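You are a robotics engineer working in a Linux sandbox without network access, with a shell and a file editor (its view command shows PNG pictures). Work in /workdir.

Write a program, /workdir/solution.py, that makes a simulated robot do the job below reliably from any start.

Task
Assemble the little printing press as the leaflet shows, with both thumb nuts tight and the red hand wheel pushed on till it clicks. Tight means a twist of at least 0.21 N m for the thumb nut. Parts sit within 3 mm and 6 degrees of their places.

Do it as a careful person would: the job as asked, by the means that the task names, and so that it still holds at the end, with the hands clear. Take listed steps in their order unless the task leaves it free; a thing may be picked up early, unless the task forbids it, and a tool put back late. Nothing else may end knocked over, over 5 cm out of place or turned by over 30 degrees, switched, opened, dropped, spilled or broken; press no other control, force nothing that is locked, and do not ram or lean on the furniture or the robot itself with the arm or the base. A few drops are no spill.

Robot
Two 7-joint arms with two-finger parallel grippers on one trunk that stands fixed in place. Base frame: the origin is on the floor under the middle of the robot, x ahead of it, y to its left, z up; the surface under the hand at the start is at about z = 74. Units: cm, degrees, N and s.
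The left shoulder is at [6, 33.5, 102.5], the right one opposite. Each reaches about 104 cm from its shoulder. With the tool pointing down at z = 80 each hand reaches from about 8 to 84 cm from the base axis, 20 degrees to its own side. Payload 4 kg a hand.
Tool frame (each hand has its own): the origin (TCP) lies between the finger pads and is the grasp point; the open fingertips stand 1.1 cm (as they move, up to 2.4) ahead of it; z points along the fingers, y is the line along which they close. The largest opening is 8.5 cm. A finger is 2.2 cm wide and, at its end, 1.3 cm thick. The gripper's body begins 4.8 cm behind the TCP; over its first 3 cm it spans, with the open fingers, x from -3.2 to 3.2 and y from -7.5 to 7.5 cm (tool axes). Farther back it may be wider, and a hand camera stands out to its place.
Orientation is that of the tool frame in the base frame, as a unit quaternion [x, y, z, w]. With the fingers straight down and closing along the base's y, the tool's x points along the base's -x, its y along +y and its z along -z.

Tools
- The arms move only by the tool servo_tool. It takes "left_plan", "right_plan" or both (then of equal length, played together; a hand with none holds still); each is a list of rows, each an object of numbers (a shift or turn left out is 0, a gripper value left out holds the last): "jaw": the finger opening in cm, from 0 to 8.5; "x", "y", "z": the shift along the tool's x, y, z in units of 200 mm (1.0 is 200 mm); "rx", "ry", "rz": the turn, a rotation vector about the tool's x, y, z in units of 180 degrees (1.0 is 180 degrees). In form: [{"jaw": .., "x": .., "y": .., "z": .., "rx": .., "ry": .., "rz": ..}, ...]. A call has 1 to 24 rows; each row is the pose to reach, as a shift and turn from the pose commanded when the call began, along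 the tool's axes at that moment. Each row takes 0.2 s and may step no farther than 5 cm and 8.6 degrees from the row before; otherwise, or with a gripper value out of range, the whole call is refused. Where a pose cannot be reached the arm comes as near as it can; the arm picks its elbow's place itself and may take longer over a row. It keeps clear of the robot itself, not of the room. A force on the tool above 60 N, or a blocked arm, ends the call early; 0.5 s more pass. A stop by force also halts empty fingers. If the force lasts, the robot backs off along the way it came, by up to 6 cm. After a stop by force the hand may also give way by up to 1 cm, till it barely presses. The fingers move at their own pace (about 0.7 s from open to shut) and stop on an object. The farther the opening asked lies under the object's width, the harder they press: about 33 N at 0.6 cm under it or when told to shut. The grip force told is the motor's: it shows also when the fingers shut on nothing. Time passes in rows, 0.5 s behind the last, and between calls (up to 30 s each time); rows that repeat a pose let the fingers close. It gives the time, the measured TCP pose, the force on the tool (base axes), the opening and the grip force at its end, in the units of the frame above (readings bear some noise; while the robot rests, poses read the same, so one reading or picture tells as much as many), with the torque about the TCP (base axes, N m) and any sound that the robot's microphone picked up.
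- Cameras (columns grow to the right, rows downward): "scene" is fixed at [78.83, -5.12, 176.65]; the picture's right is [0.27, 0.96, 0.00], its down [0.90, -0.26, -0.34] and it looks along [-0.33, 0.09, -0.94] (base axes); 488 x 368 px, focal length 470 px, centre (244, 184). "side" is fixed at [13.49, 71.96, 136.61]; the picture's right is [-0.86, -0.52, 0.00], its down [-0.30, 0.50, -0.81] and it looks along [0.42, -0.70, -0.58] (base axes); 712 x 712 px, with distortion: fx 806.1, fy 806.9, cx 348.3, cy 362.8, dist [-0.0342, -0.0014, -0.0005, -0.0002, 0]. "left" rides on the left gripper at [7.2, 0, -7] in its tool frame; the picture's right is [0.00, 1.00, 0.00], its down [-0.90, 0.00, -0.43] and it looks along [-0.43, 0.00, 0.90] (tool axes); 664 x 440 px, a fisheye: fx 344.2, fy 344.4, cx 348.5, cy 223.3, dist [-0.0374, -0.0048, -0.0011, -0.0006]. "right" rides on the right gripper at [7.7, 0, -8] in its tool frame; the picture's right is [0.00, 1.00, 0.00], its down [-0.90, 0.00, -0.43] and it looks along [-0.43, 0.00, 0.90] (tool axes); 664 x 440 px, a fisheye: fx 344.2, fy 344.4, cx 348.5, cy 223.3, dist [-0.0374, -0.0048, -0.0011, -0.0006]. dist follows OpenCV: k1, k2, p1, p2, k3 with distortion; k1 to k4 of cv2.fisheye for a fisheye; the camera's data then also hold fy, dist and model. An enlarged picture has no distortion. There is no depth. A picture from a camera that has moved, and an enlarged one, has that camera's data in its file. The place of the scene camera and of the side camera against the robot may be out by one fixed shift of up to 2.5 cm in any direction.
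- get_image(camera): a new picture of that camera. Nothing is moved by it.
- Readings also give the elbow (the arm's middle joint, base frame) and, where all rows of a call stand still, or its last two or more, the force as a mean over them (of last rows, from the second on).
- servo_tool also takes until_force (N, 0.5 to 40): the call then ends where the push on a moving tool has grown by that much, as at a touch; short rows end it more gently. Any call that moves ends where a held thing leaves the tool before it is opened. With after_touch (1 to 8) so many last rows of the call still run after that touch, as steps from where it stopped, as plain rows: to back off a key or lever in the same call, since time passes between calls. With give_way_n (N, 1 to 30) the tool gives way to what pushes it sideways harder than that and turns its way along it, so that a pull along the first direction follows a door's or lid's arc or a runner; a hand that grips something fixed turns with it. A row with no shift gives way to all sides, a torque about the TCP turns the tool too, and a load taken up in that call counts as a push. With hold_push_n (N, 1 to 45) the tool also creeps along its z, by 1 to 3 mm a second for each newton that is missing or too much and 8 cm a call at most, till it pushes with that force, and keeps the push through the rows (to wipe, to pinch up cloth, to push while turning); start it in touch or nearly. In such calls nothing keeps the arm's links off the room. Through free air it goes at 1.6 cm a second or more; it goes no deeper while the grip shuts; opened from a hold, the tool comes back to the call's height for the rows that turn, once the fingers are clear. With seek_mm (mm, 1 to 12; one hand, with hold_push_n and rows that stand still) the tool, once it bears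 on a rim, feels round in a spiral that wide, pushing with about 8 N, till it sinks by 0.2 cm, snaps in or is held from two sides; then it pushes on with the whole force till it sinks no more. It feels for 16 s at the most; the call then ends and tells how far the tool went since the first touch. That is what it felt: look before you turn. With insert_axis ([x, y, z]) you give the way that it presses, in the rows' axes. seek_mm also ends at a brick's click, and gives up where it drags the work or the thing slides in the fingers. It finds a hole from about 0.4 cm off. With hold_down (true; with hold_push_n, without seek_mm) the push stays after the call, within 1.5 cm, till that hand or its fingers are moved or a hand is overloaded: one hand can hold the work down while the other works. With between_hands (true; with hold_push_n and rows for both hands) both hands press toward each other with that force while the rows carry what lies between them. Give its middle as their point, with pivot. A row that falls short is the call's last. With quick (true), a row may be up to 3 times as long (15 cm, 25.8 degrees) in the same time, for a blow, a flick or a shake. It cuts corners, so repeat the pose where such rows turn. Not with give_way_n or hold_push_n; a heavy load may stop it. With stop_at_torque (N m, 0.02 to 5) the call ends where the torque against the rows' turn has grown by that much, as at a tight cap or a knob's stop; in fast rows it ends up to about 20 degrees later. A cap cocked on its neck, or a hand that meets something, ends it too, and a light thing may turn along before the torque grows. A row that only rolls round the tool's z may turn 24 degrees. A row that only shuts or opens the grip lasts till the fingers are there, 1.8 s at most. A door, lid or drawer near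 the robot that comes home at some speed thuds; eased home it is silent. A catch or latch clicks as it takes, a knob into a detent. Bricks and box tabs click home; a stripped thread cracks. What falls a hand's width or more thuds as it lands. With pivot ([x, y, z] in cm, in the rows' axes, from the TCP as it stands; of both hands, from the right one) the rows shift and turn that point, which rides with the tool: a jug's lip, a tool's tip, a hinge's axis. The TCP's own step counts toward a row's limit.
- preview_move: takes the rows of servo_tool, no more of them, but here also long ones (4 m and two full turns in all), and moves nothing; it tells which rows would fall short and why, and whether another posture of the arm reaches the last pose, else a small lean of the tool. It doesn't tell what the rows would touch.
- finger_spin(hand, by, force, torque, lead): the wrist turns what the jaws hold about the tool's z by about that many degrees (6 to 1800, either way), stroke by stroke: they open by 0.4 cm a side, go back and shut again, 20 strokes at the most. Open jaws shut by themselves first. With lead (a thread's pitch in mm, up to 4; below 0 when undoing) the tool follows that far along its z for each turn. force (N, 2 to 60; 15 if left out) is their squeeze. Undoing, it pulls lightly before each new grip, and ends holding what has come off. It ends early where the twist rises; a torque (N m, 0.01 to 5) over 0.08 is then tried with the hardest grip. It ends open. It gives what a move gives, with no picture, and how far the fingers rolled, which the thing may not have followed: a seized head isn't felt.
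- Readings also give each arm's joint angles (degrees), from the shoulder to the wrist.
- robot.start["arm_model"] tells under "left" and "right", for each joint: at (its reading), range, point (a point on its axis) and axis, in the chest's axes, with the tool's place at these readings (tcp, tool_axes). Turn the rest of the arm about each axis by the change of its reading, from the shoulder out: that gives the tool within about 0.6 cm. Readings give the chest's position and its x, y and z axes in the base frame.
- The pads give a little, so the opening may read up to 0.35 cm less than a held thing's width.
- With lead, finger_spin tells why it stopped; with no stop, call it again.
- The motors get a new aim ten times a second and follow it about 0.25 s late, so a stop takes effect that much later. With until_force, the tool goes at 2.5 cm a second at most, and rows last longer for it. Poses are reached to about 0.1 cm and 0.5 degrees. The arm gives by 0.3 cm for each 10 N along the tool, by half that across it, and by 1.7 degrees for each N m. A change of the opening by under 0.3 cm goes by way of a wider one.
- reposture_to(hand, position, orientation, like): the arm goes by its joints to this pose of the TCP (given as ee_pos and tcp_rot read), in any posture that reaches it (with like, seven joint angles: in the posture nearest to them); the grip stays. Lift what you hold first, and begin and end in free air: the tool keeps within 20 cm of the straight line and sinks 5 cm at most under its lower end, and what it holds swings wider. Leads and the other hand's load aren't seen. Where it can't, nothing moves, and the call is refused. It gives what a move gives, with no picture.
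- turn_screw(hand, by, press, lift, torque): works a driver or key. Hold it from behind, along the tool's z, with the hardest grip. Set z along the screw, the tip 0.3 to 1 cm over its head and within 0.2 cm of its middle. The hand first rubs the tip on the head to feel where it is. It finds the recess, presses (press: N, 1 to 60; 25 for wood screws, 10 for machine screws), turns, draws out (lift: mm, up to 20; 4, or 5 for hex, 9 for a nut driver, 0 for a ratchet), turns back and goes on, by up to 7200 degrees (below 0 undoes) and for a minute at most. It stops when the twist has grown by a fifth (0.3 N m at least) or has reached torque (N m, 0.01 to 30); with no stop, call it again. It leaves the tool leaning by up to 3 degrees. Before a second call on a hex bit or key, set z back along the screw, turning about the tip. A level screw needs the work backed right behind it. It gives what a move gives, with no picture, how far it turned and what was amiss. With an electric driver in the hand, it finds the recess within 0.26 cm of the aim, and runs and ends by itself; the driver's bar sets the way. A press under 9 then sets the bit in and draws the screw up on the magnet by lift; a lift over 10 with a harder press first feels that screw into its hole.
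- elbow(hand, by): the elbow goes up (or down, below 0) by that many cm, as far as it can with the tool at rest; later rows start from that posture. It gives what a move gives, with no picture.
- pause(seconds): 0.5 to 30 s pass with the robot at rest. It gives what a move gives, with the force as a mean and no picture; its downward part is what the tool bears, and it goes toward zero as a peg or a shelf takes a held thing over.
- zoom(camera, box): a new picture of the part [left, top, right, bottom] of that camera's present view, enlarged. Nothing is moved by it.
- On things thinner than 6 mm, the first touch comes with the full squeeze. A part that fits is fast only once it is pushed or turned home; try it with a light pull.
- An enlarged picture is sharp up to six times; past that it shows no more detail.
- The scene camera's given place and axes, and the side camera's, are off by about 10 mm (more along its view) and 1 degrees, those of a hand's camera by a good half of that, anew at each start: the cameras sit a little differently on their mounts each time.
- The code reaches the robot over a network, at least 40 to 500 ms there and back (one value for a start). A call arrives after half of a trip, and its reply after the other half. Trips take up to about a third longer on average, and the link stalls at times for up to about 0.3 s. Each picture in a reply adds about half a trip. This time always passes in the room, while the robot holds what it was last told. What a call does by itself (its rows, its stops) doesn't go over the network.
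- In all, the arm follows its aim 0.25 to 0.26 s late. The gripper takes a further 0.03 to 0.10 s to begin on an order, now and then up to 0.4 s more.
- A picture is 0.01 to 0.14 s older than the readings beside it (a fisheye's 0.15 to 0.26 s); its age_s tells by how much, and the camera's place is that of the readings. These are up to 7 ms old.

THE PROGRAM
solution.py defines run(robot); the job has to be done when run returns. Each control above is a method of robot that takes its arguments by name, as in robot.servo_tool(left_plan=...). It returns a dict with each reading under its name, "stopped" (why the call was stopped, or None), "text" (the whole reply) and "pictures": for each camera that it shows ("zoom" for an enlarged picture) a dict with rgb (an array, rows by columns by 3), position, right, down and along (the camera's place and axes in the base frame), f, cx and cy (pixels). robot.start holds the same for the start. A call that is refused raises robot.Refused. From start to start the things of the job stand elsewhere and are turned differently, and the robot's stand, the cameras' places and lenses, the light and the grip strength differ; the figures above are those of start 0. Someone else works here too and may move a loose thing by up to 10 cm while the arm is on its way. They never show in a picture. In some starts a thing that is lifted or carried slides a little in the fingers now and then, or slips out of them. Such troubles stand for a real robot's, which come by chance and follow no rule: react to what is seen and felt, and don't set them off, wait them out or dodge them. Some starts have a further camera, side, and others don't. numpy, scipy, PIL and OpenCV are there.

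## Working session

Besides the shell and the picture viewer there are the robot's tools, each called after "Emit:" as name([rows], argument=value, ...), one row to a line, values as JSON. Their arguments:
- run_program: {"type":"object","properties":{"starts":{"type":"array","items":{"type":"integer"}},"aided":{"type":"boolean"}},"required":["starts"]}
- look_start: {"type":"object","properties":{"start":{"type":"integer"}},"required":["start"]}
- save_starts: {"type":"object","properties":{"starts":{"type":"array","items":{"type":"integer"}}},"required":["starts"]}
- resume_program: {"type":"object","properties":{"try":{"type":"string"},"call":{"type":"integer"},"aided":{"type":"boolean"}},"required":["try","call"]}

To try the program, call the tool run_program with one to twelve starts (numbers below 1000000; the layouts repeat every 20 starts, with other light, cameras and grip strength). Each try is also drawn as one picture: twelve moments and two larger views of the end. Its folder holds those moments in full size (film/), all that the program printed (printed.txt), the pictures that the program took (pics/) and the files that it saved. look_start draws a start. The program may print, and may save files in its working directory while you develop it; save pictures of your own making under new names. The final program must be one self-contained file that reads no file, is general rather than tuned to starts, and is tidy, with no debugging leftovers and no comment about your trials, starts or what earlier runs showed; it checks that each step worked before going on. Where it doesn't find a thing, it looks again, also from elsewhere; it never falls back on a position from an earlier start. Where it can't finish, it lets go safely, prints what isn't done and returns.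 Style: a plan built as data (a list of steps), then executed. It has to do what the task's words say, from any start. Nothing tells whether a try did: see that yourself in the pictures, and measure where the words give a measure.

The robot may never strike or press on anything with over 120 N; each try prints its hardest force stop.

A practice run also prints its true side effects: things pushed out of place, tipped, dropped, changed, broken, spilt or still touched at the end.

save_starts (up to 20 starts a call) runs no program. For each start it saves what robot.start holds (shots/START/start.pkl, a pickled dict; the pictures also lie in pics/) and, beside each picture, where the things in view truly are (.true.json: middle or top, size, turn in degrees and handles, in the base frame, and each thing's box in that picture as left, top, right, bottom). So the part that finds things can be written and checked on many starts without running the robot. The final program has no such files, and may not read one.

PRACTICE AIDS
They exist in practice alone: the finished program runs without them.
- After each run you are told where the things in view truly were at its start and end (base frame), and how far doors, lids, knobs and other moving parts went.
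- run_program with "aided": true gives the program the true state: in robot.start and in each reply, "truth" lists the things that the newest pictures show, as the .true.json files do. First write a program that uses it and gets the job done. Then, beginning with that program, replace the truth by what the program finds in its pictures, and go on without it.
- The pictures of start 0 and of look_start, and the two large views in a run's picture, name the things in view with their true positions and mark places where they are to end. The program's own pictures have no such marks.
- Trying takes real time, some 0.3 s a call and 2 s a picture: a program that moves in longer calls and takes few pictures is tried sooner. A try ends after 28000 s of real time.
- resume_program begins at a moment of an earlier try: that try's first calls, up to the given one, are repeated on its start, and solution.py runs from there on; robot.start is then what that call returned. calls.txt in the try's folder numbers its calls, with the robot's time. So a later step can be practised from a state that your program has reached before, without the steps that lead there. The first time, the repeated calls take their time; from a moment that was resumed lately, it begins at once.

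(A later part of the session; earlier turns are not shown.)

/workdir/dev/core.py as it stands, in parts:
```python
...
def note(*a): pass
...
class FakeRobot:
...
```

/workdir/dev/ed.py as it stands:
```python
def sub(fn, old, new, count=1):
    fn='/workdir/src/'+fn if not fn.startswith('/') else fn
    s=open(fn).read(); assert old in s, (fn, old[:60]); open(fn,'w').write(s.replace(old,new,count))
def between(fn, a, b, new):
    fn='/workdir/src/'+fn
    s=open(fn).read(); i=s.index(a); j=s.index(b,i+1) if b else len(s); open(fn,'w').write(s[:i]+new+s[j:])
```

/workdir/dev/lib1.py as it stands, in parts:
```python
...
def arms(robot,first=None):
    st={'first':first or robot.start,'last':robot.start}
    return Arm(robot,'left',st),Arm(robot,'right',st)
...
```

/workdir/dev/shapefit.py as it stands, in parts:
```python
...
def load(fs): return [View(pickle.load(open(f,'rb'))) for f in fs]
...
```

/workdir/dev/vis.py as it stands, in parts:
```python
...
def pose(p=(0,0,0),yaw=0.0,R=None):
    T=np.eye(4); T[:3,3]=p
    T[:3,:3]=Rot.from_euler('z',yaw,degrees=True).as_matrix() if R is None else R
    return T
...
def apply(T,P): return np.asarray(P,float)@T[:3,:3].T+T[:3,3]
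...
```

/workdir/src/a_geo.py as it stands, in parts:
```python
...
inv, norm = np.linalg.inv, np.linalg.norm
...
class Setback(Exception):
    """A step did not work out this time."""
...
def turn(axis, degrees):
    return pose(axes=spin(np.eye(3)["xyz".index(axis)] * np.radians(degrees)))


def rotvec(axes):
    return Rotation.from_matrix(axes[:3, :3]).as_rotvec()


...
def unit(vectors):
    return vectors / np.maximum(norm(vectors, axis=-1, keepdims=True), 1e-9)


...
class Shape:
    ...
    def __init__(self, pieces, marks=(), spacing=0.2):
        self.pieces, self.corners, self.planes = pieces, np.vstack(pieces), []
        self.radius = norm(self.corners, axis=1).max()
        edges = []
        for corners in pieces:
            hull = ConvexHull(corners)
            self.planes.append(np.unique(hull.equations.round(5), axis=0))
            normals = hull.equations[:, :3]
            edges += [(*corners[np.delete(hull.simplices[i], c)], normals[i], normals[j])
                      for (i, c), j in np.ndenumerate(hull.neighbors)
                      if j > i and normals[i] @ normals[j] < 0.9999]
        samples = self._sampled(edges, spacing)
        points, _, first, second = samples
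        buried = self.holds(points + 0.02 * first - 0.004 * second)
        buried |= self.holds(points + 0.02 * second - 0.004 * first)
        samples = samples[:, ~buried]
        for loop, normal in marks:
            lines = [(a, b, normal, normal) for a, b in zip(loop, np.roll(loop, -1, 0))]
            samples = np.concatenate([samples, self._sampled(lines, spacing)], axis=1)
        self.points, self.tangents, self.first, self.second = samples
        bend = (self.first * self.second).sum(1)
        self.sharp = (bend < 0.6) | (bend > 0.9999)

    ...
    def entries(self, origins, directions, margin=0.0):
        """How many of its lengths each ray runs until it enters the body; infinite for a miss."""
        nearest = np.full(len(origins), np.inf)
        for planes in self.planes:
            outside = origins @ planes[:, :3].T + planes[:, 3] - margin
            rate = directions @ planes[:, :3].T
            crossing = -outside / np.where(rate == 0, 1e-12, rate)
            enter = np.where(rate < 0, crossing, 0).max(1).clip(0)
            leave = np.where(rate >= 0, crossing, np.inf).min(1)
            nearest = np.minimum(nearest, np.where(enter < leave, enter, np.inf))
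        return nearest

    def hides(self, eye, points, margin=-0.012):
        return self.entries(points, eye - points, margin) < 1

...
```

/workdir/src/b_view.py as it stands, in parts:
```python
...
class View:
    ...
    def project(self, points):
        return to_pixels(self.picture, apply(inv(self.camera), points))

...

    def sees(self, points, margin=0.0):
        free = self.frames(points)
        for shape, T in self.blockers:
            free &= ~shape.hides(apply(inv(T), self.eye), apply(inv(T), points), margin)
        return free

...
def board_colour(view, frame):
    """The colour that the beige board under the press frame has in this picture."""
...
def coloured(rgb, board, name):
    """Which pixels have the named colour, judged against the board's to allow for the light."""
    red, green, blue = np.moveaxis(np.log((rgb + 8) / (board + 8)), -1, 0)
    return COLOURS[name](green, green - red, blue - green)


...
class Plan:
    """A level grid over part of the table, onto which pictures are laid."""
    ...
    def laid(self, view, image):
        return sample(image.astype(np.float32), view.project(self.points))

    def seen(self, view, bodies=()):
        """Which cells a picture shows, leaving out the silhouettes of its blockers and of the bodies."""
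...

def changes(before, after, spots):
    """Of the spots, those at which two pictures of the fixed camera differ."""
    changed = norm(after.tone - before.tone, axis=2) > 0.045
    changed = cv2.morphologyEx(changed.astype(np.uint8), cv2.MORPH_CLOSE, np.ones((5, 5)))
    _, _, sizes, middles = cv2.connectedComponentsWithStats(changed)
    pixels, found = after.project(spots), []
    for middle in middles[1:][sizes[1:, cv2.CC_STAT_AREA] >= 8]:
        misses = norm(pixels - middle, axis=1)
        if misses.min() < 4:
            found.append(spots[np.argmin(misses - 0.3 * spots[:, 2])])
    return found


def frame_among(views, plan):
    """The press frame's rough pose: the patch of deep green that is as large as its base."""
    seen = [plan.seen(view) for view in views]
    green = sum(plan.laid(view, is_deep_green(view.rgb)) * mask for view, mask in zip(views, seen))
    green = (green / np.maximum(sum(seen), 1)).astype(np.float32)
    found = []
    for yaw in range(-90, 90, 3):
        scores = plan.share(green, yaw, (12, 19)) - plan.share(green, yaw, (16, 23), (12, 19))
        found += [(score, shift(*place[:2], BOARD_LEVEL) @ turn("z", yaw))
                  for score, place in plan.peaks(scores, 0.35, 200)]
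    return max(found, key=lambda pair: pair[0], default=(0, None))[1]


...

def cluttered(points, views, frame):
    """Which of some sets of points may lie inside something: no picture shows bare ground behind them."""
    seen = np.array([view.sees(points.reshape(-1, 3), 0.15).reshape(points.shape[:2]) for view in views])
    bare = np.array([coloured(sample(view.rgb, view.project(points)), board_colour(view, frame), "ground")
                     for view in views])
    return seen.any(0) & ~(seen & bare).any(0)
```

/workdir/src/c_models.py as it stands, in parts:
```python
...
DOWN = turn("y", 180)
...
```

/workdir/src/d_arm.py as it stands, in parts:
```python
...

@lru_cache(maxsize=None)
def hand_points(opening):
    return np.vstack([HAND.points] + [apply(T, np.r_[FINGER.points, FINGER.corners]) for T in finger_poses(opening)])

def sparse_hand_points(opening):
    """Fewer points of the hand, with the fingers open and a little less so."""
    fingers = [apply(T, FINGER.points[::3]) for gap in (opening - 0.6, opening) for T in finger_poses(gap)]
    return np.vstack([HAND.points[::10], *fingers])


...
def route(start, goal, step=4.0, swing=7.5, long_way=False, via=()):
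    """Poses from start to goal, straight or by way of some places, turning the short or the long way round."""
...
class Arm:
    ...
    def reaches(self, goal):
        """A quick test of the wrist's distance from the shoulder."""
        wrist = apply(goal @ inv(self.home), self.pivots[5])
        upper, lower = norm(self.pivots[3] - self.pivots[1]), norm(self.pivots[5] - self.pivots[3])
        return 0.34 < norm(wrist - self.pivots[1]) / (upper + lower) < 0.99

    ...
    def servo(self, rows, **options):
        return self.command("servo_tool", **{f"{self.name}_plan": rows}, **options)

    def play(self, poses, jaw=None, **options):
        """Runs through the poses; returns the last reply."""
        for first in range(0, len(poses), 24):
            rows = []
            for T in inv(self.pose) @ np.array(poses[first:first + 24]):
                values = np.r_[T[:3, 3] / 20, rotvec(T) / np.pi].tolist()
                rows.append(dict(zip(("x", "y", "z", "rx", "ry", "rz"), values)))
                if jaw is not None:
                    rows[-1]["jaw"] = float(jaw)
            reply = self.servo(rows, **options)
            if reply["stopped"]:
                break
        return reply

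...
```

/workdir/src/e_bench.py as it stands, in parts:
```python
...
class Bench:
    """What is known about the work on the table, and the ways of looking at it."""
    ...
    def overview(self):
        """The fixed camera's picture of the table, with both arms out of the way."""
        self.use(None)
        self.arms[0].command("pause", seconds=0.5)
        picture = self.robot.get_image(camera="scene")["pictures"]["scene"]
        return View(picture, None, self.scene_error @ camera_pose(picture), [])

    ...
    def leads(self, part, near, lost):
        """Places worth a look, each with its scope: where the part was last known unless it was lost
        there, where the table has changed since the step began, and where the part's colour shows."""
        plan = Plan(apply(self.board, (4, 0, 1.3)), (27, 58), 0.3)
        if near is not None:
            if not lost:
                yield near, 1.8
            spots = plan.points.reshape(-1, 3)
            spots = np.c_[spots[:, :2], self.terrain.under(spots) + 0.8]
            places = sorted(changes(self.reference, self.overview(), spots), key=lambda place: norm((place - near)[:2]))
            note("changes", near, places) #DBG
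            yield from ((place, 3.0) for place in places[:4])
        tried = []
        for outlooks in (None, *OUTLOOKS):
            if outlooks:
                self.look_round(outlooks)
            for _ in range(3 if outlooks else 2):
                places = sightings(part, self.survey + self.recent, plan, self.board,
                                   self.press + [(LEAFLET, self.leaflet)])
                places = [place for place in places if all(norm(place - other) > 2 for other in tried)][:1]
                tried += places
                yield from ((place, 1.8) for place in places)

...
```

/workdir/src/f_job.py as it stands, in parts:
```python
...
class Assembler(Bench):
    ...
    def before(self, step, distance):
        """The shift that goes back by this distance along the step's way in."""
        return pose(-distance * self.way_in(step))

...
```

```bash
cd /workdir; cat src/f_job.py
```

```text
# ----------------------------------------------------------------------------------------- the job

SPARE_OPENING, NARROW_OPENING, LET_GO_OPENING = 1.4, 0.6, 1.0
MOST_LEAN = 62
ATTEMPTS = 16
IN_PLACE, IN_LINE = 0.25, 4.5
THREAD_PITCH, TIGHTENING_TWIST = 1.25, 0.3
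SLIDES = sorted(product((0, -0.4, 0.4), (0, 0.3, 0.6, 1.0), (0, -7, 7), (0, -8, 8)),
                key=lambda slide: norm(np.divide(slide, (0.3, 0.5, 6, 6))))[:40]
MISSEATINGS = [(0, "x", 0), *product([0.25], "xy", (-6, 6)), (0.5, "x", 0)]


@dataclass
class Step:
    words: str
    part: Part
    seat: np.ndarray            # the part's place, in the axes of what carries it
    entry: float                # how far before that place it first meets the press
    action: str = "set_in"      # how it is put there ...
    finish: str = "confirm"     # ... and what is done once it has been let go
    enough: float = IN_PLACE    # how near to its place it must be for that
    carrier: Part = None        # the part that carries it, if not the frame
    way_in: tuple = (0, 0, -1)


@dataclass
class Hold:
    """A part in the fingers, with its pose in the tool's axes."""
    part: Part
    arm: Arm
    width: float
    inside: np.ndarray
    chances: int                # how many more times seating it may be tried with this hold

    @property
    def pose(self):
        return self.arm.pose @ self.inside

    @property
    def load(self):
        return apply(self.inside, np.r_[self.part.shape.points, self.part.shape.corners])


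class Assembler(Bench):
    """Fetches the parts and fits them."""

    def __init__(self, robot):
        super().__init__(robot)
        self.refused = robot.Refused
        self.hold = self.last_seen = None
        self.blocked, self.lost = [], False

    def seat(self, step):
        carriers = [T for part, T in self.seated if part is step.carrier]
        return self.frame @ (carriers[0] if carriers else np.eye(4)) @ step.seat

    def way_in(self, step):
        return self.frame[:3, :3] @ step.way_in

    def before(self, step, distance):
        """The shift that goes back by this distance along the step's way in."""
        return pose(-distance * self.way_in(step))

    def remaining(self, step, T):
        """How far a part at this pose has still to go; infinite unless it lies on its way in."""
        offset = (self.seat(step) - T)[:3, 3]
        left = max(0.0, offset @ self.way_in(step))
        astray = norm(offset - left * self.way_in(step))
        return left if astray < IN_PLACE and step.part.skew(T, self.seat(step)) < IN_LINE else np.inf

    def fits(self, tool, width, spare, above=0.1, beside=0.1):
        """Whether the hand has room at a pose, shut on a part and opened from it."""
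        return all(self.terrain.clears(apply(tool, hand_points(min(8.5, opening))), above, beside)
                   for opening in (width, width + spare))

    def seatings(self, step, inside, width, leeway=0.0):
        """The part's twin places that the hand can serve with the part held like this."""
        for twin in step.part.equals:
            seat = self.seat(step) @ twin
            tool = seat @ inv(inside)
            if tilt(-tool[:3, 2]) < MOST_LEAN and self.fits(shift(z=leeway) @ tool, width, LET_GO_OPENING, 0.05, 0.05):
                yield seat

    def resting(self, part, tool, inside, width, spot):
        """How far from upright, and in what pose, the hand could lay a part down at a spot: on the best
        of its flat sides, tipped so that it falls upright, or else just as it is held."""
        held = (tool @ inside)[2, :3]
        upright = max((twin[:3, 2] for twin in part.equals), key=lambda up: up @ held)
        tipped = spin(np.radians(40) * unit(np.cross(held, upright))) @ held
        flats = {tuple(apply(twin, up).round(6)) for twin in part.twins for up in (UP, *part.sides)}
        options = []
        for up, cost in [*((np.array(up), 0) for up in flats), (tipped, 25), (held, 8)]:
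            T = pose(spot - UP * (part.shape.corners @ up).min()) @ aligning(up, UP)
            lean = tilt(-(T @ inv(inside))[:3, 2])
            if up is held or (lean < MOST_LEAN and self.fits(T @ inv(inside), width, LET_GO_OPENING, 0.03, 0.0)):
                wrong = min(tilt((T @ twin)[:3, 2]) for twin in part.equals)
                options.append((wrong + cost + lean / 20, T))
        return min(options, key=lambda option: option[0])

    def crowding(self, tools, openings, views):
        """For each pose of the open hand, a cost for how much of it may strike loose things."""
        points = np.array([apply(tool, sparse_hand_points(opening)) for tool, opening in zip(tools, openings)])
        count = (cluttered(points, views, self.board) & (points[..., 2] < self.board[2, 3] + 6.5)).sum(1)
        return 0.5 * count + 3 * np.maximum(count - 5, 0)

    def grasps(self, step, found):
        """The ways of taking a part, the best first: those that can seat it, then those that right it."""
        part, options = found.part, []
        for grip in part.grips + part.rough_grips(found.pose):
            for hand, cost in grip.hands(part.shape.corners):
                tool = found.pose @ hand
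                lean = tilt(-tool[:3, 2])
                spares = [spare for spare in (SPARE_OPENING, NARROW_OPENING)
                          if lean < MOST_LEAN and self.fits(tool, grip.width, spare, 0.05, 0.05)]
                if not spares:
                    continue
                seat = next(self.seatings(step, inv(hand), grip.width), None) if grip in part.grips else None
                if seat is not None:
                    cost += tilt(-(seat @ hand)[:3, 2]) / 6
                else:
                    cost += 25 + self.resting(part, tool, inv(hand), grip.width, apply(self.board, (0, 29, 0)))[0] / 2
                cost += lean / 12 + sum(20 for other in self.blocked if apart(tool, other) < 1.2 and
                                        abs(tool[:3, 1] @ other[:3, 1]) > 0.9)
                options += [(cost + 6 * (spare < SPARE_OPENING), tool, min(8.5, grip.width + spare), grip, seat is not None)
                            for spare in spares]
        if not options:
            return []
        costs, tools, openings, *_ = zip(*options)
        crowding = self.crowding(tools, openings, found.wholes) #DBG
        note("grasps", len(options), np.sort(costs + crowding)[:8], crowding[np.argsort(costs + crowding)[:8]]) #DBG
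        return [options[k][1:] for k in np.argsort(costs + self.crowding(tools, openings, found.wholes))]

    def approaches(self, step, found):
        """The grasps that an arm can reach, and carry on to the seat if they are meant to, with their ways."""
        for tool, opening, grip, final in self.grasps(step, found)[:150]:
            start, inside = tool @ shift(z=-4), inv(tool) @ found.pose
            if not self.terrain.clears(apply(start, hand_points(opening)), 0.1, 0.1):
                continue
            load = apply(inside, found.part.shape.corners)
            hovers = [self.before(step, step.entry + 1) @ seat @ inv(inside)
                      for seat in self.seatings(step, inside, grip.width)]
            for way in self.ways(start, opening):
                if way.arm.room(way.arm.follow(way.joints, [tool])[1]) > JOINT_ROOM / 2 and \
                        (not final or any(self.way(way.arm, hover, grip.width, load, (start, way.joints)) for hover in hovers)):
                    yield way, tool, grip, opening, final

    def pick(self, step, found):
        """Takes a part up and measures it in the fingers."""
        part, approach = found.part, next(self.approaches(step, found), None)
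        if not approach:
            raise Setback(f"there is no way to grasp the {part.name}")
        way, tool, grip, opening, final = approach
        arm, hand, start = way.arm, inv(found.pose) @ tool, tool @ shift(z=-4)
        note("grasp", arm.name, tool[:3, 3], heading(tool @ DOWN), tilt(-tool[:3, 2]), grip.width, opening, final) #DBG
        self.go(way, opening)
        arm.settle(start, 0.12)
        view = arm.look(found.pose[:3, 3], part.shape.radius + 1, self.press)
        T = part.unrolled(fit(part.shape, found.pose, found.views + [view], (0.15, 0.08, 0.06)), found.pose)
        note("again", (T - found.pose)[:3, 3], support(part.shape, T, [view])) #DBG
        if support(part.shape, T, [view], 0.08) < 0.35:
            self.lost = True
            self.forget(part, found.pose)
            self.recent.append(arm.look(settled=True))
            raise Setback(f"the {part.name} has moved")
        tool = T @ hand
        try:
            arm.travel([route(arm.pose, tool @ shift(z=-1.2), 0.5)], until_force=5)
            arm.travel([route(arm.pose, tool, 0.25)], until_force=5)
            arm.set_jaw(0)
            note("shut", (inv(tool) @ arm.pose)[:3, 3], arm.gap, arm.reading("ft_force")) #DBG
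            if abs(arm.gap - grip.width) > grip.slack:
                raise Setback(f"the fingers did not close on the {part.name}")
        except Setback:
            self.blocked.append(tool)
            arm.set_jaw(opening)
            arm.move(start)
            raise
        inside = inv(arm.pose) @ T
        inside = shift(y=-apply(inside, grip.centre)[1]) @ inside
        self.hold = Hold(part, arm, grip.width if final else arm.gap, inside, 2 if final else 0)
        self.forget(part, T)
        away = self.before(step, 3) if self.remaining(step, T) < step.entry else shift(z=3)
        arm.travel([route(arm.pose, away @ arm.pose, 0.5)], until_force=12)
        self.measure_hold()

    def measure_hold(self, radius=0.0):
        """Measures where the part lies in the fingers, in which it may have slid; gives the picture."""
        hold = self.hold
        part, arm = hold.part, hold.arm
        view = arm.look(hold.pose[:3, 3], max(radius, part.shape.radius + 1.2))
        guesses = (view.tool @ shift(aside, 0, out) @ pose(hold.inside[:3, 3]) @ turn("y", pitch) @ turn("x", roll)
                   @ pose(axes=hold.inside[:3, :3]) for aside, out, pitch, roll in SLIDES)
        best = best_fit(part.shape, guesses, view, (0.3, 0.3, 1, 3, 1, 3), view.tool[:3, :3])
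        inside = part.unrolled(inv(view.tool) @ best[0], hold.inside)
        note("in hand", inside[:3, 3], "moved", (inside - hold.inside)[:3, 3], np.degrees(rotvec(inside @ inv(hold.inside))), best[1], arm.gap) #DBG
        if best[1] < 0.3:
            hold.chances = 0
            raise Setback(f"the {part.name} cannot be made out in the fingers")
        hold.inside = inside
        view.blockers.append((part.shape, best[0]))
        return view

    def bring(self, step):
        """Carries the held part to just before its place; gives the tool's pose for having it seated."""
        hold = self.hold
        arm = hold.arm
        self.use(arm)
        for seat in sorted(self.seatings(step, hold.inside, hold.width, 0.15), key=lambda seat: angle(seat, hold.pose)):
            hover = self.before(step, step.entry + 1) @ seat @ inv(hold.inside)
            way = self.way_round(arm, hover, hold.width, hold.load)
            if way:
                break
        else:
            hold.chances = 0
            raise Setback(f"the {hold.part.name} cannot be seated as it is held")
        twin = inv(self.seat(step)) @ seat
        arm.travel(way.legs[:2])
        arm.travel([route(arm.pose, hover, 0.5)], until_force=8)
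        view = self.measure_hold(7.0)
        view.blockers += self.press[1:]
        if not self.refit_frame(view):
            hold.chances += 1
            self.find_frame(next(other for other in self.arms if other is not arm))
            raise Setback("the press frame has been moved")
        return self.seat(step) @ twin @ inv(hold.inside)

    def feed(self, step, tool, enough):
        """Moves the held part in under a force guard, feeling for the way where it catches, until it
        is no farther than enough from its place."""
        arm, way_in = self.hold.arm, self.way_in(step)
        arm.settle(self.before(step, step.entry + 0.7) @ tool, 0.1)
        arm.settle(self.before(step, step.entry + 0.25) @ tool)
        note("entry", (arm.pose - self.before(step, step.entry + 0.25) @ tool)[:3, 3], angle(arm.pose, tool), arm.joints) #DBG
        for force in (4, 8, 0, 8, 0):
            if force:
                if (tool - arm.pose)[:3, 3] @ way_in < 1.2 or not arm.move(self.before(step, 0.7) @ tool, 0.16, until_force=force)["stopped"]:
                    reply = arm.move(self.before(step, -0.4) @ tool, 0.08, until_force=force)
            else:
                reply = arm.servo([{}] * 3, hold_push_n=10, seek_mm=3, insert_axis=(way_in @ arm.pose[:3, :3]).tolist())
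                tool = pose((arm.pose - tool)[:3, 3] - (arm.pose - tool)[:3, 3] @ way_in * way_in) @ tool
                note(reply["text"]) #DBG
            left = (tool - arm.pose)[:3, 3] @ way_in
            note("fed", force, left, (arm.pose - tool)[:3, 3], arm.reading("ft_force"), arm.readings.get("heard")) #DBG
            if left < enough:
                return
        arm.move(self.before(step, step.entry + 1) @ tool, 0.5)
        raise Setback(f"the {step.part.name} caught on its way in")

    def let_go(self, rise=3.0):
        """Opens the fingers and draws them back; gives the pose in which the part was left."""
        hold, self.hold = self.hold, None
        left_at = hold.pose
        self.last_seen = left_at[:3, 3]
        hold.arm.set_jaw(hold.width + LET_GO_OPENING)
        hold.arm.travel([route(hold.arm.pose, hold.arm.pose @ shift(z=-rise), 1.0)])
        return left_at

    def set_in(self, step):
        self.feed(step, self.bring(step), step.enough - 0.03)
        return self.let_go()

    def push_on(self, step):
        """Pushes the wheel on to its journal until it clicks."""
        arm, tool = self.hold.arm, self.bring(step)
        arm.sounds.clear()
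        self.feed(step, tool, 0.6)
        for force in (6, 10, 14):
            if not arm.sounds:
                arm.move(self.before(step, -0.3) @ tool, 0.08, until_force=force)
                note("push", force, (arm.pose - tool)[:3, 3], arm.reading("ft_force"), arm.sounds) #DBG
        if not arm.sounds:
            arm.move(self.before(step, step.entry + 1) @ tool, 0.3)
            raise Setback("the hand wheel did not click")
        return self.let_go(4.5)

    def confirm(self, step, arm, T):
        """Checks by eye that a part left at about this pose sits in its place, and takes it into the press."""
        part, seat = step.part, self.seat(step)
        view = arm.look(seat[:3, 3], part.shape.radius + 1, self.press)
        expected = min((seat @ twin for twin in part.equals), key=lambda twin: angle(twin, T))
        guess = pose(seat[:3, 3], (T if part.axle == "z" else expected)[:3, :3])
        guesses = (self.before(step, short) @ guess @ turn(axis, lean) for short, axis, lean in MISSEATINGS)
        T, score = best_fit(part.shape, guesses, view, (1, 1, 5, 4, 4, 1))
        note("confirm", part.name, (T - seat)[:3, 3], part.skew(T, seat), score) #DBG
        if score < 0.35 or self.remaining(step, T) > IN_PLACE:
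            self.find_frame(arm)
            raise Setback(f"the {part.name} does not sit in its place")
        self.seated.append((part, inv(self.frame) @ pose(np.r_[T[:2, 3], seat[2, 3]], expected[:3, :3])))
        self.remap()

    def tighten(self, step, arm, T):
        """Runs a nut that stands on its stud down until it is tight."""
        width = step.part.grips[0].width
        centre = np.r_[self.seat(step)[:2, 3], T[2, 3] - 0.2 + fingertip(width)]
        grasps = sorted((pose(centre) @ turn("z", heading(T) + yaw) @ DOWN for yaw in range(0, 360, 30)),
                        key=lambda grasp: angle(grasp, arm.pose))
        options = [(way, grasp) for grasp in grasps for way in self.ways(shift(z=2.5) @ grasp, width + SPARE_OPENING)]
        if not options:
            raise Setback("the thumb nut is out of reach")
        way, grasp = min(options, key=lambda option: option[0].parks_first)
        arm = way.arm
        self.go(way, width + SPARE_OPENING)
        try:
            arm.travel([route(arm.pose, grasp, 0.4)], until_force=5)
            arm.settle(grasp, 0.07)
            for _ in range(6):
                reply = arm.command("finger_spin", hand=arm.name, by=1080, lead=THREAD_PITCH, torque=TIGHTENING_TWIST)
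                note("spun", arm.pose[:3, 3], reply.get("fingers rolled"), arm.reading("ft_force"), arm.joints, reply["stopped"], reply.get("heard")) #DBG
                if reply["stopped"] and self.holds_fast(arm, width):
                    break
            else:
                raise Setback("the thumb nut does not come tight")
        finally:
            arm.set_jaw(width + SPARE_OPENING)
            arm.move(shift(z=3) @ arm.pose)
        self.confirm(step, arm, arm.pose @ DOWN)

    def holds_fast(self, arm, width):
        """Twists the nut between the open fingers in small steps; tells whether it withstands the twist."""
        arm.roll(-36, rows=5)
        arm.set_jaw(0)
        if abs(arm.gap - width) > 0.35:
            raise Setback("the thumb nut is not on its stud")
        twists = [0.0, 0.0]
        while len(twists) < 22 and np.mean(sorted(twists)[-2:]) < 0.9 * TIGHTENING_TWIST:
            arm.roll(2)
            twists.append(arm.reading("torque")[2])
        note("twists", twists, arm.gap, arm.sounds) #DBG
        arm.set_jaw(width + SPARE_OPENING)
        return np.mean(sorted(twists)[-2:]) >= 0.9 * TIGHTENING_TWIST

    def lay_down(self):
        """Lays the held part on a free spot of the board, as nearly upright as the hand allows."""
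        hold = self.hold
        part, arm = hold.part, hold.arm
        self.use(arm)
        views = self.recent + self.survey
        ring = np.vstack([lathe([(0.3, r)], sides=int(6 * r) + 1) for r in np.arange(0.0, part.shape.radius + 3.5, 1.0)])
        spots = apply(self.board, box(np.arange(-6, 15, 2), np.arange(-32, 33, 2), [0]))
        spots = spots[[self.terrain.clears(spot + ring) for spot in spots]]
        costs = 300 * cluttered(spots[:, None] + ring, views, self.board).mean(1) + 0.2 * norm(spots - hold.pose[:3, 3], axis=1)
        options = []
        for k in np.argsort(costs)[:30]:
            rest = pose(-spots[k]) @ self.resting(part, arm.pose, hold.inside, hold.width, spots[k])[1]
            for swing in range(-135, 181, 45):
                tool = pose(spots[k]) @ turn("z", heading(hold.pose @ inv(rest)) + swing) @ rest @ inv(hold.inside)
                options.append((costs[k] + abs(swing) / 45, tool))
        costs, tools = zip(*options)
        for k in np.argsort(costs + self.crowding(tools, [min(8.5, hold.width + LET_GO_OPENING)] * len(tools), views)):
            way = self.fits(shift(z=0.5) @ tools[k], hold.width, LET_GO_OPENING) and \
                self.way_round(arm, shift(z=2) @ tools[k], hold.width, hold.load)
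            if way:
                arm.travel(way.legs[:2])
                arm.travel([route(arm.pose, shift(z=2) @ tools[k], 0.5)], until_force=8)
                arm.move(shift(z=-0.5) @ tools[k], 0.12, until_force=4)
                note("laid", hold.pose[:3, 3], tilt(hold.pose[:3, 2]), (arm.pose - tools[k])[:3, 3], tilt(-arm.pose[:3, 2])) #DBG
                return self.let_go()
        raise Setback(f"there is no room to lay the {part.name} down")

    def attempt(self, step):
        """Takes a step on from wherever it stands; tells whether it is done."""
        if self.hold and self.hold.arm.gap < 0.5:
            self.last_seen, self.hold, self.lost = self.hold.pose[:3, 3], None, True
        if not self.hold:
            found = self.locate(step.part, self.last_seen, self.lost)
            self.last_seen, self.lost = found.pose[:3, 3], False
            if self.remaining(step, found.pose) < step.enough:
                getattr(self, step.finish)(step, self.active, found.pose)
                return True
            self.pick(step, found)
        if not self.hold.chances:
            self.lay_down()
            return False
        self.hold.chances -= 1
        arm = self.hold.arm
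        getattr(self, step.finish)(step, arm, getattr(self, step.action)(step))
        return True

    def carry_out(self, step):
        """Does one step, trying again after each setback."""
        self.last_seen, self.blocked, self.reference = None, [], self.overview()
        for _ in range(ATTEMPTS):
            try:
                if self.attempt(step):
                    return
            except (Setback, self.refused) as setback:
                print(f"{step.words}: {setback}")
                note("SETBACK", setback, [arm.pose[:3, 3] for arm in self.arms if arm is self.active]) #DBG
                self.arms[0].command("pause", seconds=1)
        raise DeadEnd("it did not work in several tries")

    def stand_clear(self):
        """Puts down what is still held and takes the hands away."""
        if self.hold and self.hold.arm.gap > 0.5:
            self.lay_down()
        self.use(None)


PLAN = [
    Step("lay the steel roller in the lower slots", STEEL_ROLLER, shift(z=2.7), 8.0),
    Step("lay the bed on the steel roller", PRESS_BED, shift(z=4.7), 0.4),
    Step("set the fern block in the bed", FERN_BLOCK, shift(0, -5.61, 0.8), 0.45, enough=0.13, carrier=PRESS_BED),
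    Step("lay the rubber roller in the upper slots", RUBBER_ROLLER, shift(z=7.6), 3.0),
    Step("slide the far bearing in", BRASS_BEARING, shift(4.21, 0, 9.0), 1.65),
    Step("slide the near bearing in", BRASS_BEARING, shift(-4.21, 0, 9.0), 1.65),
    Step("set the top plate on the studs", TOP_PLATE, shift(z=10.35), 2.5),
    Step("screw the far thumb nut tight", THUMB_NUT, shift(4.2, 2, 11.7), 1.5, finish="tighten", enough=1.15),
    Step("screw the near thumb nut tight", THUMB_NUT, shift(-4.2, -2, 11.7), 1.5, finish="tighten", enough=1.15),
    Step("push the hand wheel on", HAND_WHEEL, shift(-7.1, 0, 7.6), 1.9, "push_on", way_in=(1, 0, 0)),
]


def run(robot):
    assembler, left = Assembler(robot), list(PLAN)
    try:
        assembler.prepare()
        while left:
            note("STEP", left[0].words) #DBG
            assembler.carry_out(left[0])
            left.pop(0)
    except (Setback, DeadEnd, robot.Refused) as setback:
        print(f"Giving up: {setback}")
    try:
        assembler.stand_clear()
    except (Setback, robot.Refused) as setback:
        print(f"The hands could not be taken away: {setback}")
    print("Not done: " + "; ".join(step.words for step in left) if left else "The press is assembled.")
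```

```bash
cd /workdir; ls runs/013_start162 runs/010_start100 runs/012_start140; cat runs/013_start162/printed.txt | cut -c1-300 | tail -30; grep -n "SETBACK\|grasp " runs/013_start162/notes.txt | cut -c1-260 | tail -34; cat dev/logs.py dev/core.py dev/ed.py; cat dev/t_grasp.py; find . -name "*.pkl" | head -50
```

```text
runs/010_start100:
calls.txt
film.png
log.pkl
printed.txt
solution.py

runs/012_start140:
calls.txt
film.png
notes.txt
pics
printed.txt
solution.py

runs/013_start162:
calls.txt
film.png
notes.txt
printed.txt
solution.py
set the fern block in the bed: injected drop
screw the far thumb nut tight: injected drop
push the hand wheel on: injected drop
push the hand wheel on: the fingers did not close on the hand wheel
push the hand wheel on: the fingers did not close on the hand wheel
push the hand wheel on: the fingers did not close on the hand wheel
push the hand wheel on: the fingers did not close on the hand wheel
push the hand wheel on: the fingers did not close on the hand wheel
push the hand wheel on: row 1 steps farther than a row can; nothing moved
push the hand wheel on: the fingers did not close on the hand wheel
push the hand wheel on: row 1 steps farther than a row can; nothing moved
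push the hand wheel on: row 1 steps farther than a row can; nothing moved
push the hand wheel on: row 1 steps farther than a row can; nothing moved
push the hand wheel on: the left arm was stopped: stopped in row 13 (left hand): the arm was blocked (arm near the robot's body); the commanded pose is now the measured one
push the hand wheel on: row 1 steps farther than a row can; nothing moved
push the hand wheel on: row 1 steps farther than a row can; nothing moved
push the hand wheel on: row 1 steps farther than a row can; nothing moved
push the hand wheel on: row 1 steps farther than a row can; nothing moved
Giving up: it did not work in several tries
Not done: push the hand wheel on
calls 857 real 2812 cpu 771
148:#444 852s grasp right [46.79 -15.03 77.61] 79.88 5.25 2.9 4.3 True
165:#497 1138s grasp left [36.51 34.35 77.66] -59.36 0.55 2.9 4.3 True
182:#551 1402s grasp right [33.75 -24.96 79.13] 0.19 0.12 5.8 7.2 True
190:#570 1467s SETBACK injected drop [[29.28 0.06 92.23]]
195:#583 1486s grasp left [31.24 -2.71 77.9] -165 45 5.34 6.74 False
199:#595 1531s SETBACK the fingers did not close on the hand wheel [[28.69 -3.34 80.15]]
202:#606 1540s grasp left [31.53 -1.8 78.93] 0 15 4.99 6.39 False
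205:#620 1578s SETBACK the fingers did not close on the hand wheel [[30.69 -1.29 81.64]]
208:#631 1587s grasp left [30.86 -1.45 77.75] -180 45 4.94 6.34 False
211:#643 1626s SETBACK the fingers did not close on the hand wheel [[28.53 -1.13 79.43]]
214:#653 1635s grasp left [31.43 -0.49 78.71] 165 30 4.91 6.31 False
217:#662 1662s SETBACK the fingers did not close on the hand wheel [[29.78 0.61 81.02]]
220:#672 1670s grasp left [32.03 -0.32 78.84] 0 15 5.4 6.8 False
223:#685 1706s SETBACK the fingers did not close on the hand wheel [[31.28 0.25 81.66]]
226:#696 1716s grasp left [30.88 -0.19 77.43] -180 60 4.94 6.34 False
229:#709 1761s SETBACK row 1 steps farther than a row can; nothing moved [[27.94 0.09 84.7]]
232:#718 1769s grasp left [30.62 -0.24 78.29] -180 45 4.93 6.33 False
236:#730 1816s SETBACK the fingers did not close on the hand wheel [[28.14 0.39 80]]
239:#740 1825s grasp left [30.65 0.14 77.83] -180 60 4.96 6.36 False
242:#752 1869s SETBACK row 1 steps farther than a row can; nothing moved [[27.5 1.2 97.36]]
245:#761 1878s grasp left [30.63 0.13 77.81] -180 60 4.96 6.36 False
248:#775 1926s SETBACK row 1 steps farther than a row can; nothing moved [[28.85 0.62 84.88]]
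251:#784 1934s grasp left [30.89 0.15 77.69] -180 60 4.96 6.36 False
254:#797 1980s SETBACK row 1 steps farther than a row can; nothing moved [[28.3 0.44 84.89]]
257:#806 1988s grasp left [30.63 0.14 77.77] -180 60 4.96 6.36 False
259:#809 2021s SETBACK the left arm was stopped: stopped in row 13 (left hand): the arm was blocked (arm near the robot's body); the commanded pose is now the measured one [[28.15 10.12 98.68]]
262:#818 2028s grasp left [30.89 0.16 77.68] -180 60 4.96 6.36 False
263:#820 2048s SETBACK row 1 steps farther than a row can; nothing moved [[27.45 -7.19 85.15]]
266:#830 2056s grasp left [30.91 0.16 77.65] -180 60 4.96 6.36 False
267:#832 2076s SETBACK row 1 steps farther than a row can; nothing moved [[27.63 -7.54 85.17]]
270:#841 2083s grasp left [30.64 0.15 77.87] -180 60 4.96 6.36 False
271:#843 2103s SETBACK row 1 steps farther than a row can; nothing moved [[27.59 -7.35 85.44]]
274:#852 2111s grasp left [30.89 0.17 77.67] -180 60 4.96 6.36 False
275:#854 2127s SETBACK row 1 steps farther than a row can; nothing moved [[27.64 -7.32 85.25]]
exec(open('/workdir/dev/core.py').read())
def load_log(folder):
    st,log=pickle.load(open(folder+'/log.pkl','rb'))
    return st,log
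def pic_of(log,n):
    name,kw,r=log[n-1]
    c,p=next(iter(r['pictures'].items())) if name=='zoom' else (kw['camera'],r['pictures'][kw['camera']])
    return dict(p,rgb=cv2.imdecode(p['rgb'],1))
def bench_at(folder,n,cls=None):
    """readings as of call n, mounts from the notes"""
    st,log=load_log(folder); B=(cls or Assembler)(type('R',(),dict(start=st,Refused=KeyError))())
    return B,log
def view_at(B,log,n,bodies=()):
    A={a.name:a for a in B.arms}; arm=A[log[n-1][1]['camera']]
    for _,_,r in log[:n]: arm.readings.update(r)
    return arm.view_of(pic_of(log,n),bodies)
import re
def bench_from(folder):
    """An Assembler with mounts refitted from the logged calibration views."""
    B,log=bench_at(folder,0)
    notes=open(folder+'/notes.txt').read().split('\n')
    for arm in B.arms:
        views=[]
        for l in notes:
            m=re.match(r'#(\d+) \S+ calibration (\w+) \S+ \S+ \[(.*?)\] (\S+)',l)
            if m and m[2]==arm.name and float(m[4])>0.55: views.append(view_at(B,log,int(m[1])))
            m=re.match(r'#(\d+) \S+ calibrated (\w+) \[(.*?)\] \[(.*?)\] \[(.*?)\]',l)
            if m and m[2]==arm.name: p,r,d=[np.array(m[k].split(),float) for k in (3,4,5)]
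        arm.mount=arm.stated_mount@pose(d)
        T=fit(FRAME,pose(p,spin(np.radians(r))),views,(0.5,0.4,0.3,0.2,0.12,0.08,0.06),calibrate=True)
        arm.board=np.median([board_colour(v,T) for v in views],axis=0); B.frame=B.board=shift(*T[:3,3])@turn('z',heading(T))
    return B,log,notes
import os,glob,pickle,json,sys
os.environ.setdefault('OPENBLAS_NUM_THREADS','1')
def note(*a): pass
for f in sorted(glob.glob('/workdir/src/[a-z]_*.py')): exec(compile(open(f).read(),f,'exec'))
def draw(view,shape,T,img=None,tol=0.04):
    img=np.ascontiguousarray(view.picture['rgb'][:,:,::-1]).copy() if img is None else img
    P,a,o,c=view.edges(shape,T,0.08)
    for (u,v),oo,g in zip(view.project(P),o,c):
        good=abs(oo)<tol and g>0.25
        cv2.circle(img,(int(u*16),int(v*16)),16,(255,255,0) if good else (255,0,255),-1,cv2.LINE_AA,4)
    return img
def sheet(ims,fn='/tmp/m.png',cols=4,size=None,labels=None):
    ims=[cv2.resize(i,(size,int(size*i.shape[0]/i.shape[1])),interpolation=cv2.INTER_AREA) if size else i.copy() for i in ims]
    h=max(i.shape[0] for i in ims); w=max(i.shape[1] for i in ims)
    M=np.zeros(((len(ims)+cols-1)//cols*h,cols*w,3),np.uint8)
    for k,i in enumerate(ims):
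        if i.ndim==2: i=np.dstack([i]*3)
        M[k//cols*h:k//cols*h+i.shape[0],k%cols*w:k%cols*w+i.shape[1]]=i
        if labels: cv2.putText(M,str(labels[k]),(k%cols*w+3,k//cols*h+14),0,0.5,(255,0,255),1,cv2.LINE_AA)
    cv2.imwrite(fn,M)
class FakeRobot:
    def __init__(s,start): s.start=start
def truth_of(s):
    th={}
    for f in glob.glob(f'/workdir/shots/{s}/pics/*.true.json'):
        for t in json.load(open(f))['things']: th[(t['name'],tuple(t['centre']))]=t
    return list(th.values())
def load_data(folder):
    d=pickle.load(open(folder+'/data.pkl','rb')); B=Bench(FakeRobot(d['start'])); B.frame=d['frame']; A={a.name:a for a in B.arms}
    for n,a in A.items(): a.mount=d['mount'][n]; a.board=d['board'][n]
    def un(p): return View(p['pic'],A[p['hand']],p['tool'],[(FINGER,p['tool']@T) for T in finger_poses(8.5)])
    d['survey']=[un(p) for p in d['survey']]
    for c in d['close']: c['views']=[un(p) for p in c['views']]; c['whole']=un(c['whole'])
    return B,d
def bgr(v): return np.ascontiguousarray(v.picture['rgb'][:,:,::-1])
KIND={'steel roller':STEEL_ROLLER,'press bed':PRESS_BED,'fern printing block':FERN_BLOCK,'rubber roller':RUBBER_ROLLER,'brass bearing':BRASS_BEARING,'top plate':TOP_PLATE,'thumb nut':THUMB_NUT,'red hand wheel':HAND_WHEEL}
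def sub(fn, old, new, count=1):
    fn='/workdir/src/'+fn if not fn.startswith('/') else fn
    s=open(fn).read(); assert old in s, (fn, old[:60]); open(fn,'w').write(s.replace(old,new,count))
def between(fn, a, b, new):
    fn='/workdir/src/'+fn
    s=open(fn).read(); i=s.index(a); j=s.index(b,i+1) if b else len(s); open(fn,'w').write(s[:i]+new+s[j:])
exec(open('/workdir/dev/core.py').read())
import time
def note(*a):
    global last; last=a
for s in [100,101,102,103,104,105,108,109,112,116]:
    B,d=load_data(f'runs/010_start{s}')
    T=frame_among(d['survey'],Plan((48,0,75.3),(32,50),.4)); print((T[:3,3]-d['frame'][:3,3]).round(1),heading(T))
    A=Assembler.__new__(Assembler); A.__dict__.update(B.__dict__); A.board=A.frame; A.blocked=[]; A.hold=None
    lt=[t for t in d['truth'] if 'leaflet' in t['name']]
    A.leaflet=pose((lt[0]['centre'][0]-9.65,lt[0]['centre'][1],74)) if lt else A.frame@shift(21.4,0,-.6)
    for step in PLAN:
        A.remap()
        c=[c for c in d['close'] if KIND[c['truth']['name']] is step.part][-1 if 'near' in step.words else 0]
        T,sc=identify(step.part,c['views'],c['hint'],A.levels(c['hint']),1.8)
        c['whole'].blockers+=A.press+[(LEAFLET,A.leaflet),(step.part.shape,T)]
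        t=time.time(); g=A.grasps(step,Find(step.part,c['views'][0].arm,T,c['views'],[c['whole']]))
        if not g: print('NONE',step.part.name); continue
        tool,grip,seats=g[0]
        if last[2][0]>1.5: print(s,step.part.name,round(sc,2),round(tilt(T[:3,2])),len(g),(inv(T)@tool)[:3,3].round(2),grip.across.round(1),round(tilt(-tool[:3,2])),seats,round(time.time()-t,1),last[2][:4].round(),last[3][:4])
        A.seated.append((step.part,inv(A.frame)@A.seat(step)))
./shots/3/start.pkl
./shots/8/start.pkl
./shots/5/start.pkl
./shots/17/start.pkl
./shots/9/start.pkl
./shots/2/start.pkl
./shots/11/start.pkl
./shots/13/start.pkl
./shots/6/start.pkl
./shots/14/start.pkl
./shots/19/start.pkl
./shots/7/start.pkl
./shots/0/start.pkl
./shots/10/start.pkl
./shots/18/start.pkl
./shots/15/start.pkl
./shots/12/start.pkl
./shots/16/start.pkl
./shots/4/start.pkl
./shots/1/start.pkl
./runs/010_start103/log.pkl
./runs/010_start104/log.pkl
./runs/010_start112/log.pkl
./runs/008_start0/nut_oth1_z0.pkl
./runs/008_start0/nut_oth2_z0.pkl
./runs/008_start0/nut_oth0_z0.pkl
./runs/008_start0/nut_held.pkl
./runs/008_start0/nut_oth0.pkl
./runs/008_start0/nut_held_z0.pkl
./runs/008_start0/nut_over_z0.pkl
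./runs/008_start0/nut_oth.pkl
./runs/008_start0/nut_over.pkl
./runs/008_start0/nut_oth_z0.pkl
./runs/008_start0/nut_oth2.pkl
./runs/008_start0/nut_oth1.pkl
./runs/010_start109/log.pkl
./runs/002_start0/leafz2.pkl
./runs/002_start0/leafz4.pkl
./runs/002_start0/leafz3.pkl
./runs/002_start0/leafz1.pkl
./runs/002_start0/leafz0.pkl
./runs/002_start0/leaf.pkl
./runs/003_start0/cell_5.pkl
./runs/003_start0/cell_6.pkl
./runs/003_start0/cell_2.pkl
./runs/003_start0/cell_fin.pkl
./runs/003_start0/cell_above.pkl
./runs/003_start0/cell_3.pkl
./runs/003_start0/cell_7.pkl
./runs/003_start0/cell_4.pkl
```

```bash
cd /workdir; cp -r src /tmp/src_v3; find . -name "data.pkl" -o -name log.pkl | xargs ls -la; sed -n 700,712p runs/013_start162/calls.txt | cut -c1-200; cat > /tmp/t.py <<'E'
exec(open('/workdir/dev/core.py').read())
st=pickle.load(open('shots/0/start.pkl','rb'))
B=Bench(FakeRobot(st)); a=B.arms[0]
print(a.pivots.round(1), a.home.round(2))
print(apply(inv(a.home),a.pivots).round(1))
print([k for k in st])
for p,h,l in [((28.69,-3.34,80.15),-165,45),((28.53,-1.13,79.43),180,45),((27.94,0.09,84.7),180,60),((27.5,1.2,97.4),180,60),((28.15,10.12,98.68),180,60)]:
    T=pose(p)@turn('y',-l)@DOWN
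    print(apply(T@inv(a.home),a.pivots[5]).round(1))
E
python /tmp/t.py; grep -h "preview" -A6 runs/00[1-9]_start0/printed.txt | head -30
```

```text
-rw-r--r-- 1 agent agent 22834994 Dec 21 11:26 ./runs/010_start100/log.pkl
-rw-r--r-- 1 agent agent 22598427 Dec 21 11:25 ./runs/010_start101/log.pkl
-rw-r--r-- 1 agent agent 23099992 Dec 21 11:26 ./runs/010_start102/log.pkl
-rw-r--r-- 1 agent agent 22415426 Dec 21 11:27 ./runs/010_start103/log.pkl
-rw-r--r-- 1 agent agent 22683394 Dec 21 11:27 ./runs/010_start104/log.pkl
-rw-r--r-- 1 agent agent 22767689 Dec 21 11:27 ./runs/010_start105/log.pkl
-rw-r--r-- 1 agent agent 12621824 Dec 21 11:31 ./runs/010_start106/data.pkl
-rw-r--r-- 1 agent agent  9404013 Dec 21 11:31 ./runs/010_start106/log.pkl
-rw-r--r-- 1 agent agent  3820193 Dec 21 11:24 ./runs/010_start107/data.pkl
-rw-r--r-- 1 agent agent  4898827 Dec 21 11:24 ./runs/010_start107/log.pkl
-rw-r--r-- 1 agent agent 23013235 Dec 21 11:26 ./runs/010_start108/log.pkl
-rw-r--r-- 1 agent agent 22017569 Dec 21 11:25 ./runs/010_start109/log.pkl
-rw-r--r-- 1 agent agent 22086800 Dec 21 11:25 ./runs/010_start112/log.pkl
-rw-r--r-- 1 agent agent 23263794 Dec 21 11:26 ./runs/010_start116/log.pkl
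700 1750.2 s servo_tool
701 1752.5 s servo_tool
702 1754.8 s servo_tool
703 1755.6 s servo_tool
704 1757.2 s servo_tool
705 1758.3 s pause
706 1758.4 s zoom
707 1760.1 s servo_tool
708 1761.1 s servo_tool
709 1762.8 s pause
710 1765.0 s servo_tool
711 1766.0 s pause
712 1766.1 s zoom
[[  6.   33.   89.6]
 [  6.   33.5 102.5]
 [ 16.5  34.1 120.7]
 [ 26.7  33.6 139.1]
 [ 43.4  21.5 135.8]
 [ 52.1  15.6 134. ]
 [ 52.   15.6 117.3]] [[ -1.    -0.     0.    52.04]
 [ -0.     1.    -0.    15.59]
 [ -0.    -0.    -1.   103.08]
 [  0.     0.     0.     1.  ]]
[[ 46.   17.4  13.4]
 [ 46.   18.    0.6]
 [ 35.5  18.6 -17.6]
 [ 25.3  18.  -36. ]
 [  8.6   5.9 -32.7]
 [ -0.    0.  -30.9]
 [ -0.    0.  -14.2]]
['stopped', 'text', 't', 'left_ee_pos', 'left_tcp_rot', 'left_ft_force', 'left_torque', 'left_finger_gap', 'left_grip_force', 'left_joint angles', 'left_elbow', 'right_ee_pos', 'right_tcp_rot', 'right_ft_force', 'right_torque', 'right_finger_gap', 'right_grip_force', 'right_joint angles', 'right_elbow', 'chest position', 'chest axes', 'pictures', 'arm_model']
[  6.8  -3.3 102. ]
[  6.7  -1.1 101.3]
[1.100e+00 1.000e-01 1.002e+02]
[  0.7   1.2 112.9]
[  1.4  10.1 114.2]
```

```bash
cd /workdir; cat > /tmp/e1.py <<'E'
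exec(open('/workdir/dev/ed.py').read())
# --- cheaper ray tests
sub('a_geo.py','''        self.radius = norm(self.corners, axis=1).max()
''','''        self.radius = norm(self.corners, axis=1).max()
        self.spheres = [(piece.mean(0), norm(piece - piece.mean(0), axis=1).max()) for piece in pieces]
''')
between('a_geo.py','        nearest = np.full(len(origins), np.inf)','    def hides','''        nearest, directions = np.full(len(origins), np.inf), np.broadcast_to(directions, origins.shape)
        rays = unit(directions)
        for planes, (centre, radius) in zip(self.planes, self.spheres):
            offsets = centre - origins
            near = np.flatnonzero((offsets ** 2).sum(1) - (offsets * rays).sum(1) ** 2 < (radius + 0.3) ** 2)
            if len(near):
                outside = origins[near] @ planes[:, :3].T + planes[:, 3] - margin
                rate = directions[near] @ planes[:, :3].T
                crossing = -outside / np.where(rate == 0, 1e-12, rate)
                enter = np.where(rate < 0, crossing, 0).max(1).clip(0)
                leave = np.where(rate >= 0, crossing, np.inf).min(1)
                nearest[near] = np.minimum(nearest[near], np.where(enter < leave, enter, np.inf))
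        return nearest

''')
# --- clutter maps
between('b_view.py','def cluttered(',None,'''class Clutter:
    """Where whole pictures show bare ground, and so where loose things may be."""

    def __init__(self, views, board):
        self.plan = Plan(apply(board, (4, 0, 0)), (34, 62), 0.2)
        self.maps = []
        for view in views:
            bare = self.plan.laid(view, coloured(view.rgb, board_colour(view, board), "ground")) > 0.5
            self.maps.append((view.eye, np.pad(self.plan.seen(view) * np.where(bare, 2, 1).astype(np.uint8), 1)))

    def at(self, points):
        """Which points may lie inside something: pictures show them, but none shows bare ground behind."""
        origin, shown = self.plan.points[0, 0], np.zeros(len(points), np.uint8)
        for eye, kinds in self.maps:
            rays = points - eye
            spots = eye + rays * (origin[2] - eye[2]) / np.minimum(rays[:, 2:], -0.5)
            cells = np.rint((spots - origin)[:, :2] / self.plan.cell).astype(int) + 1
            shown = np.maximum(shown, kinds[tuple(cells.clip(0, np.array(kinds.shape) - 1).T)])
        return shown == 1

    def cost(self, points):
        """A cost for how many of a hand's points may strike loose things."""
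        count = self.at(points[points[:, 2] < self.plan.points[0, 0, 2] + 6.5]).sum()
        return 0.5 * count + 3 * max(count - 5, 0)
''')
sub('b_view.py','''    def sees(self, points, margin=0.0):''','''    def sees(self, points):''')
sub('b_view.py','''apply(inv(T), points), margin)''','''apply(inv(T), points), 0.0)''')
between('b_view.py','def changes(','def frame_among','''def changes(before, after, spots, near):
    """Of the spots, those at which two pictures of the fixed camera differ, the large and near ones first."""
    changed = norm(after.tone - before.tone, axis=2) > 0.045
    changed = cv2.morphologyEx(changed.astype(np.uint8), cv2.MORPH_CLOSE, np.ones((5, 5)))
    _, _, sizes, middles = cv2.connectedComponentsWithStats(changed)
    pixels, found = after.project(spots), []
    for size, middle in zip(sizes[1:, cv2.CC_STAT_AREA], middles[1:]):
        misses = norm(pixels - middle, axis=1)
        if size >= 8 and misses.min() < 4:
            place = spots[np.argmin(misses - 0.3 * spots[:, 2])]
            found.append((norm((place - near)[:2]) - 0.3 * min(size, 50), place))
            note("  change", place, size) #DBG
    return [place for _, place in sorted(found, key=lambda pair: pair[0])]


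''')
sub('e_bench.py','''            places = sorted(changes(self.reference, self.overview(), spots), key=lambda place: norm((place - near)[:2]))
            note("changes", near, places) #DBG
            yield from ((place, 3.0) for place in places[:4])
''','''            yield from ((place, 3.0) for place in changes(self.reference, self.overview(), spots, near)[:5])
''')
# --- arm
sub('d_arm.py','''        """A quick test of the wrist's distance from the shoulder."""''','''        """A quick test that the wrist is within reach of the shoulder and well ahead of the trunk."""''')
sub('d_arm.py','''        return 0.34 < norm(wrist - self.pivots[1]) / (upper + lower) < 0.99''','''        return 0.34 < norm(wrist - self.pivots[1]) / (upper + lower) < 0.99 and wrist[0] > self.pivots[1, 0] + 5''')
sub('d_arm.py','''def sparse_hand_points(''','''@lru_cache(maxsize=None)
def sparse_hand_points(''')
between('d_arm.py','        for first in range(0, len(poses), 24):','            reply = self.servo(rows, **options)','''        for first in range(0, len(poses), 22):
            lead_in = route(self.pose, poses[first], 4.8, 8.4)[:-1]
            if len(lead_in) > 2:
                raise Setback(f"the {self.name} arm has fallen short of its way")
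            rows = []
            for T in inv(self.pose) @ np.array(lead_in + poses[first:first + 22]):
                values = np.r_[T[:3, 3] / 20, rotvec(T) / np.pi].tolist()
                rows.append(dict(zip(("x", "y", "z", "rx", "ry", "rz"), values)))
                if jaw is not None:
                    rows[-1]["jaw"] = float(jaw)
''')
E
python /tmp/e1.py; grep -n "sees(" src/*.py
```

```text
src/b_view.py:56:    def sees(self, points):
src/b_view.py:66:        index = index[self.sees(apply(T, shape.points[index]))]
src/b_view.py:152:    colours = colours[view.sees(around) & ~is_deep_green(colours)]
```

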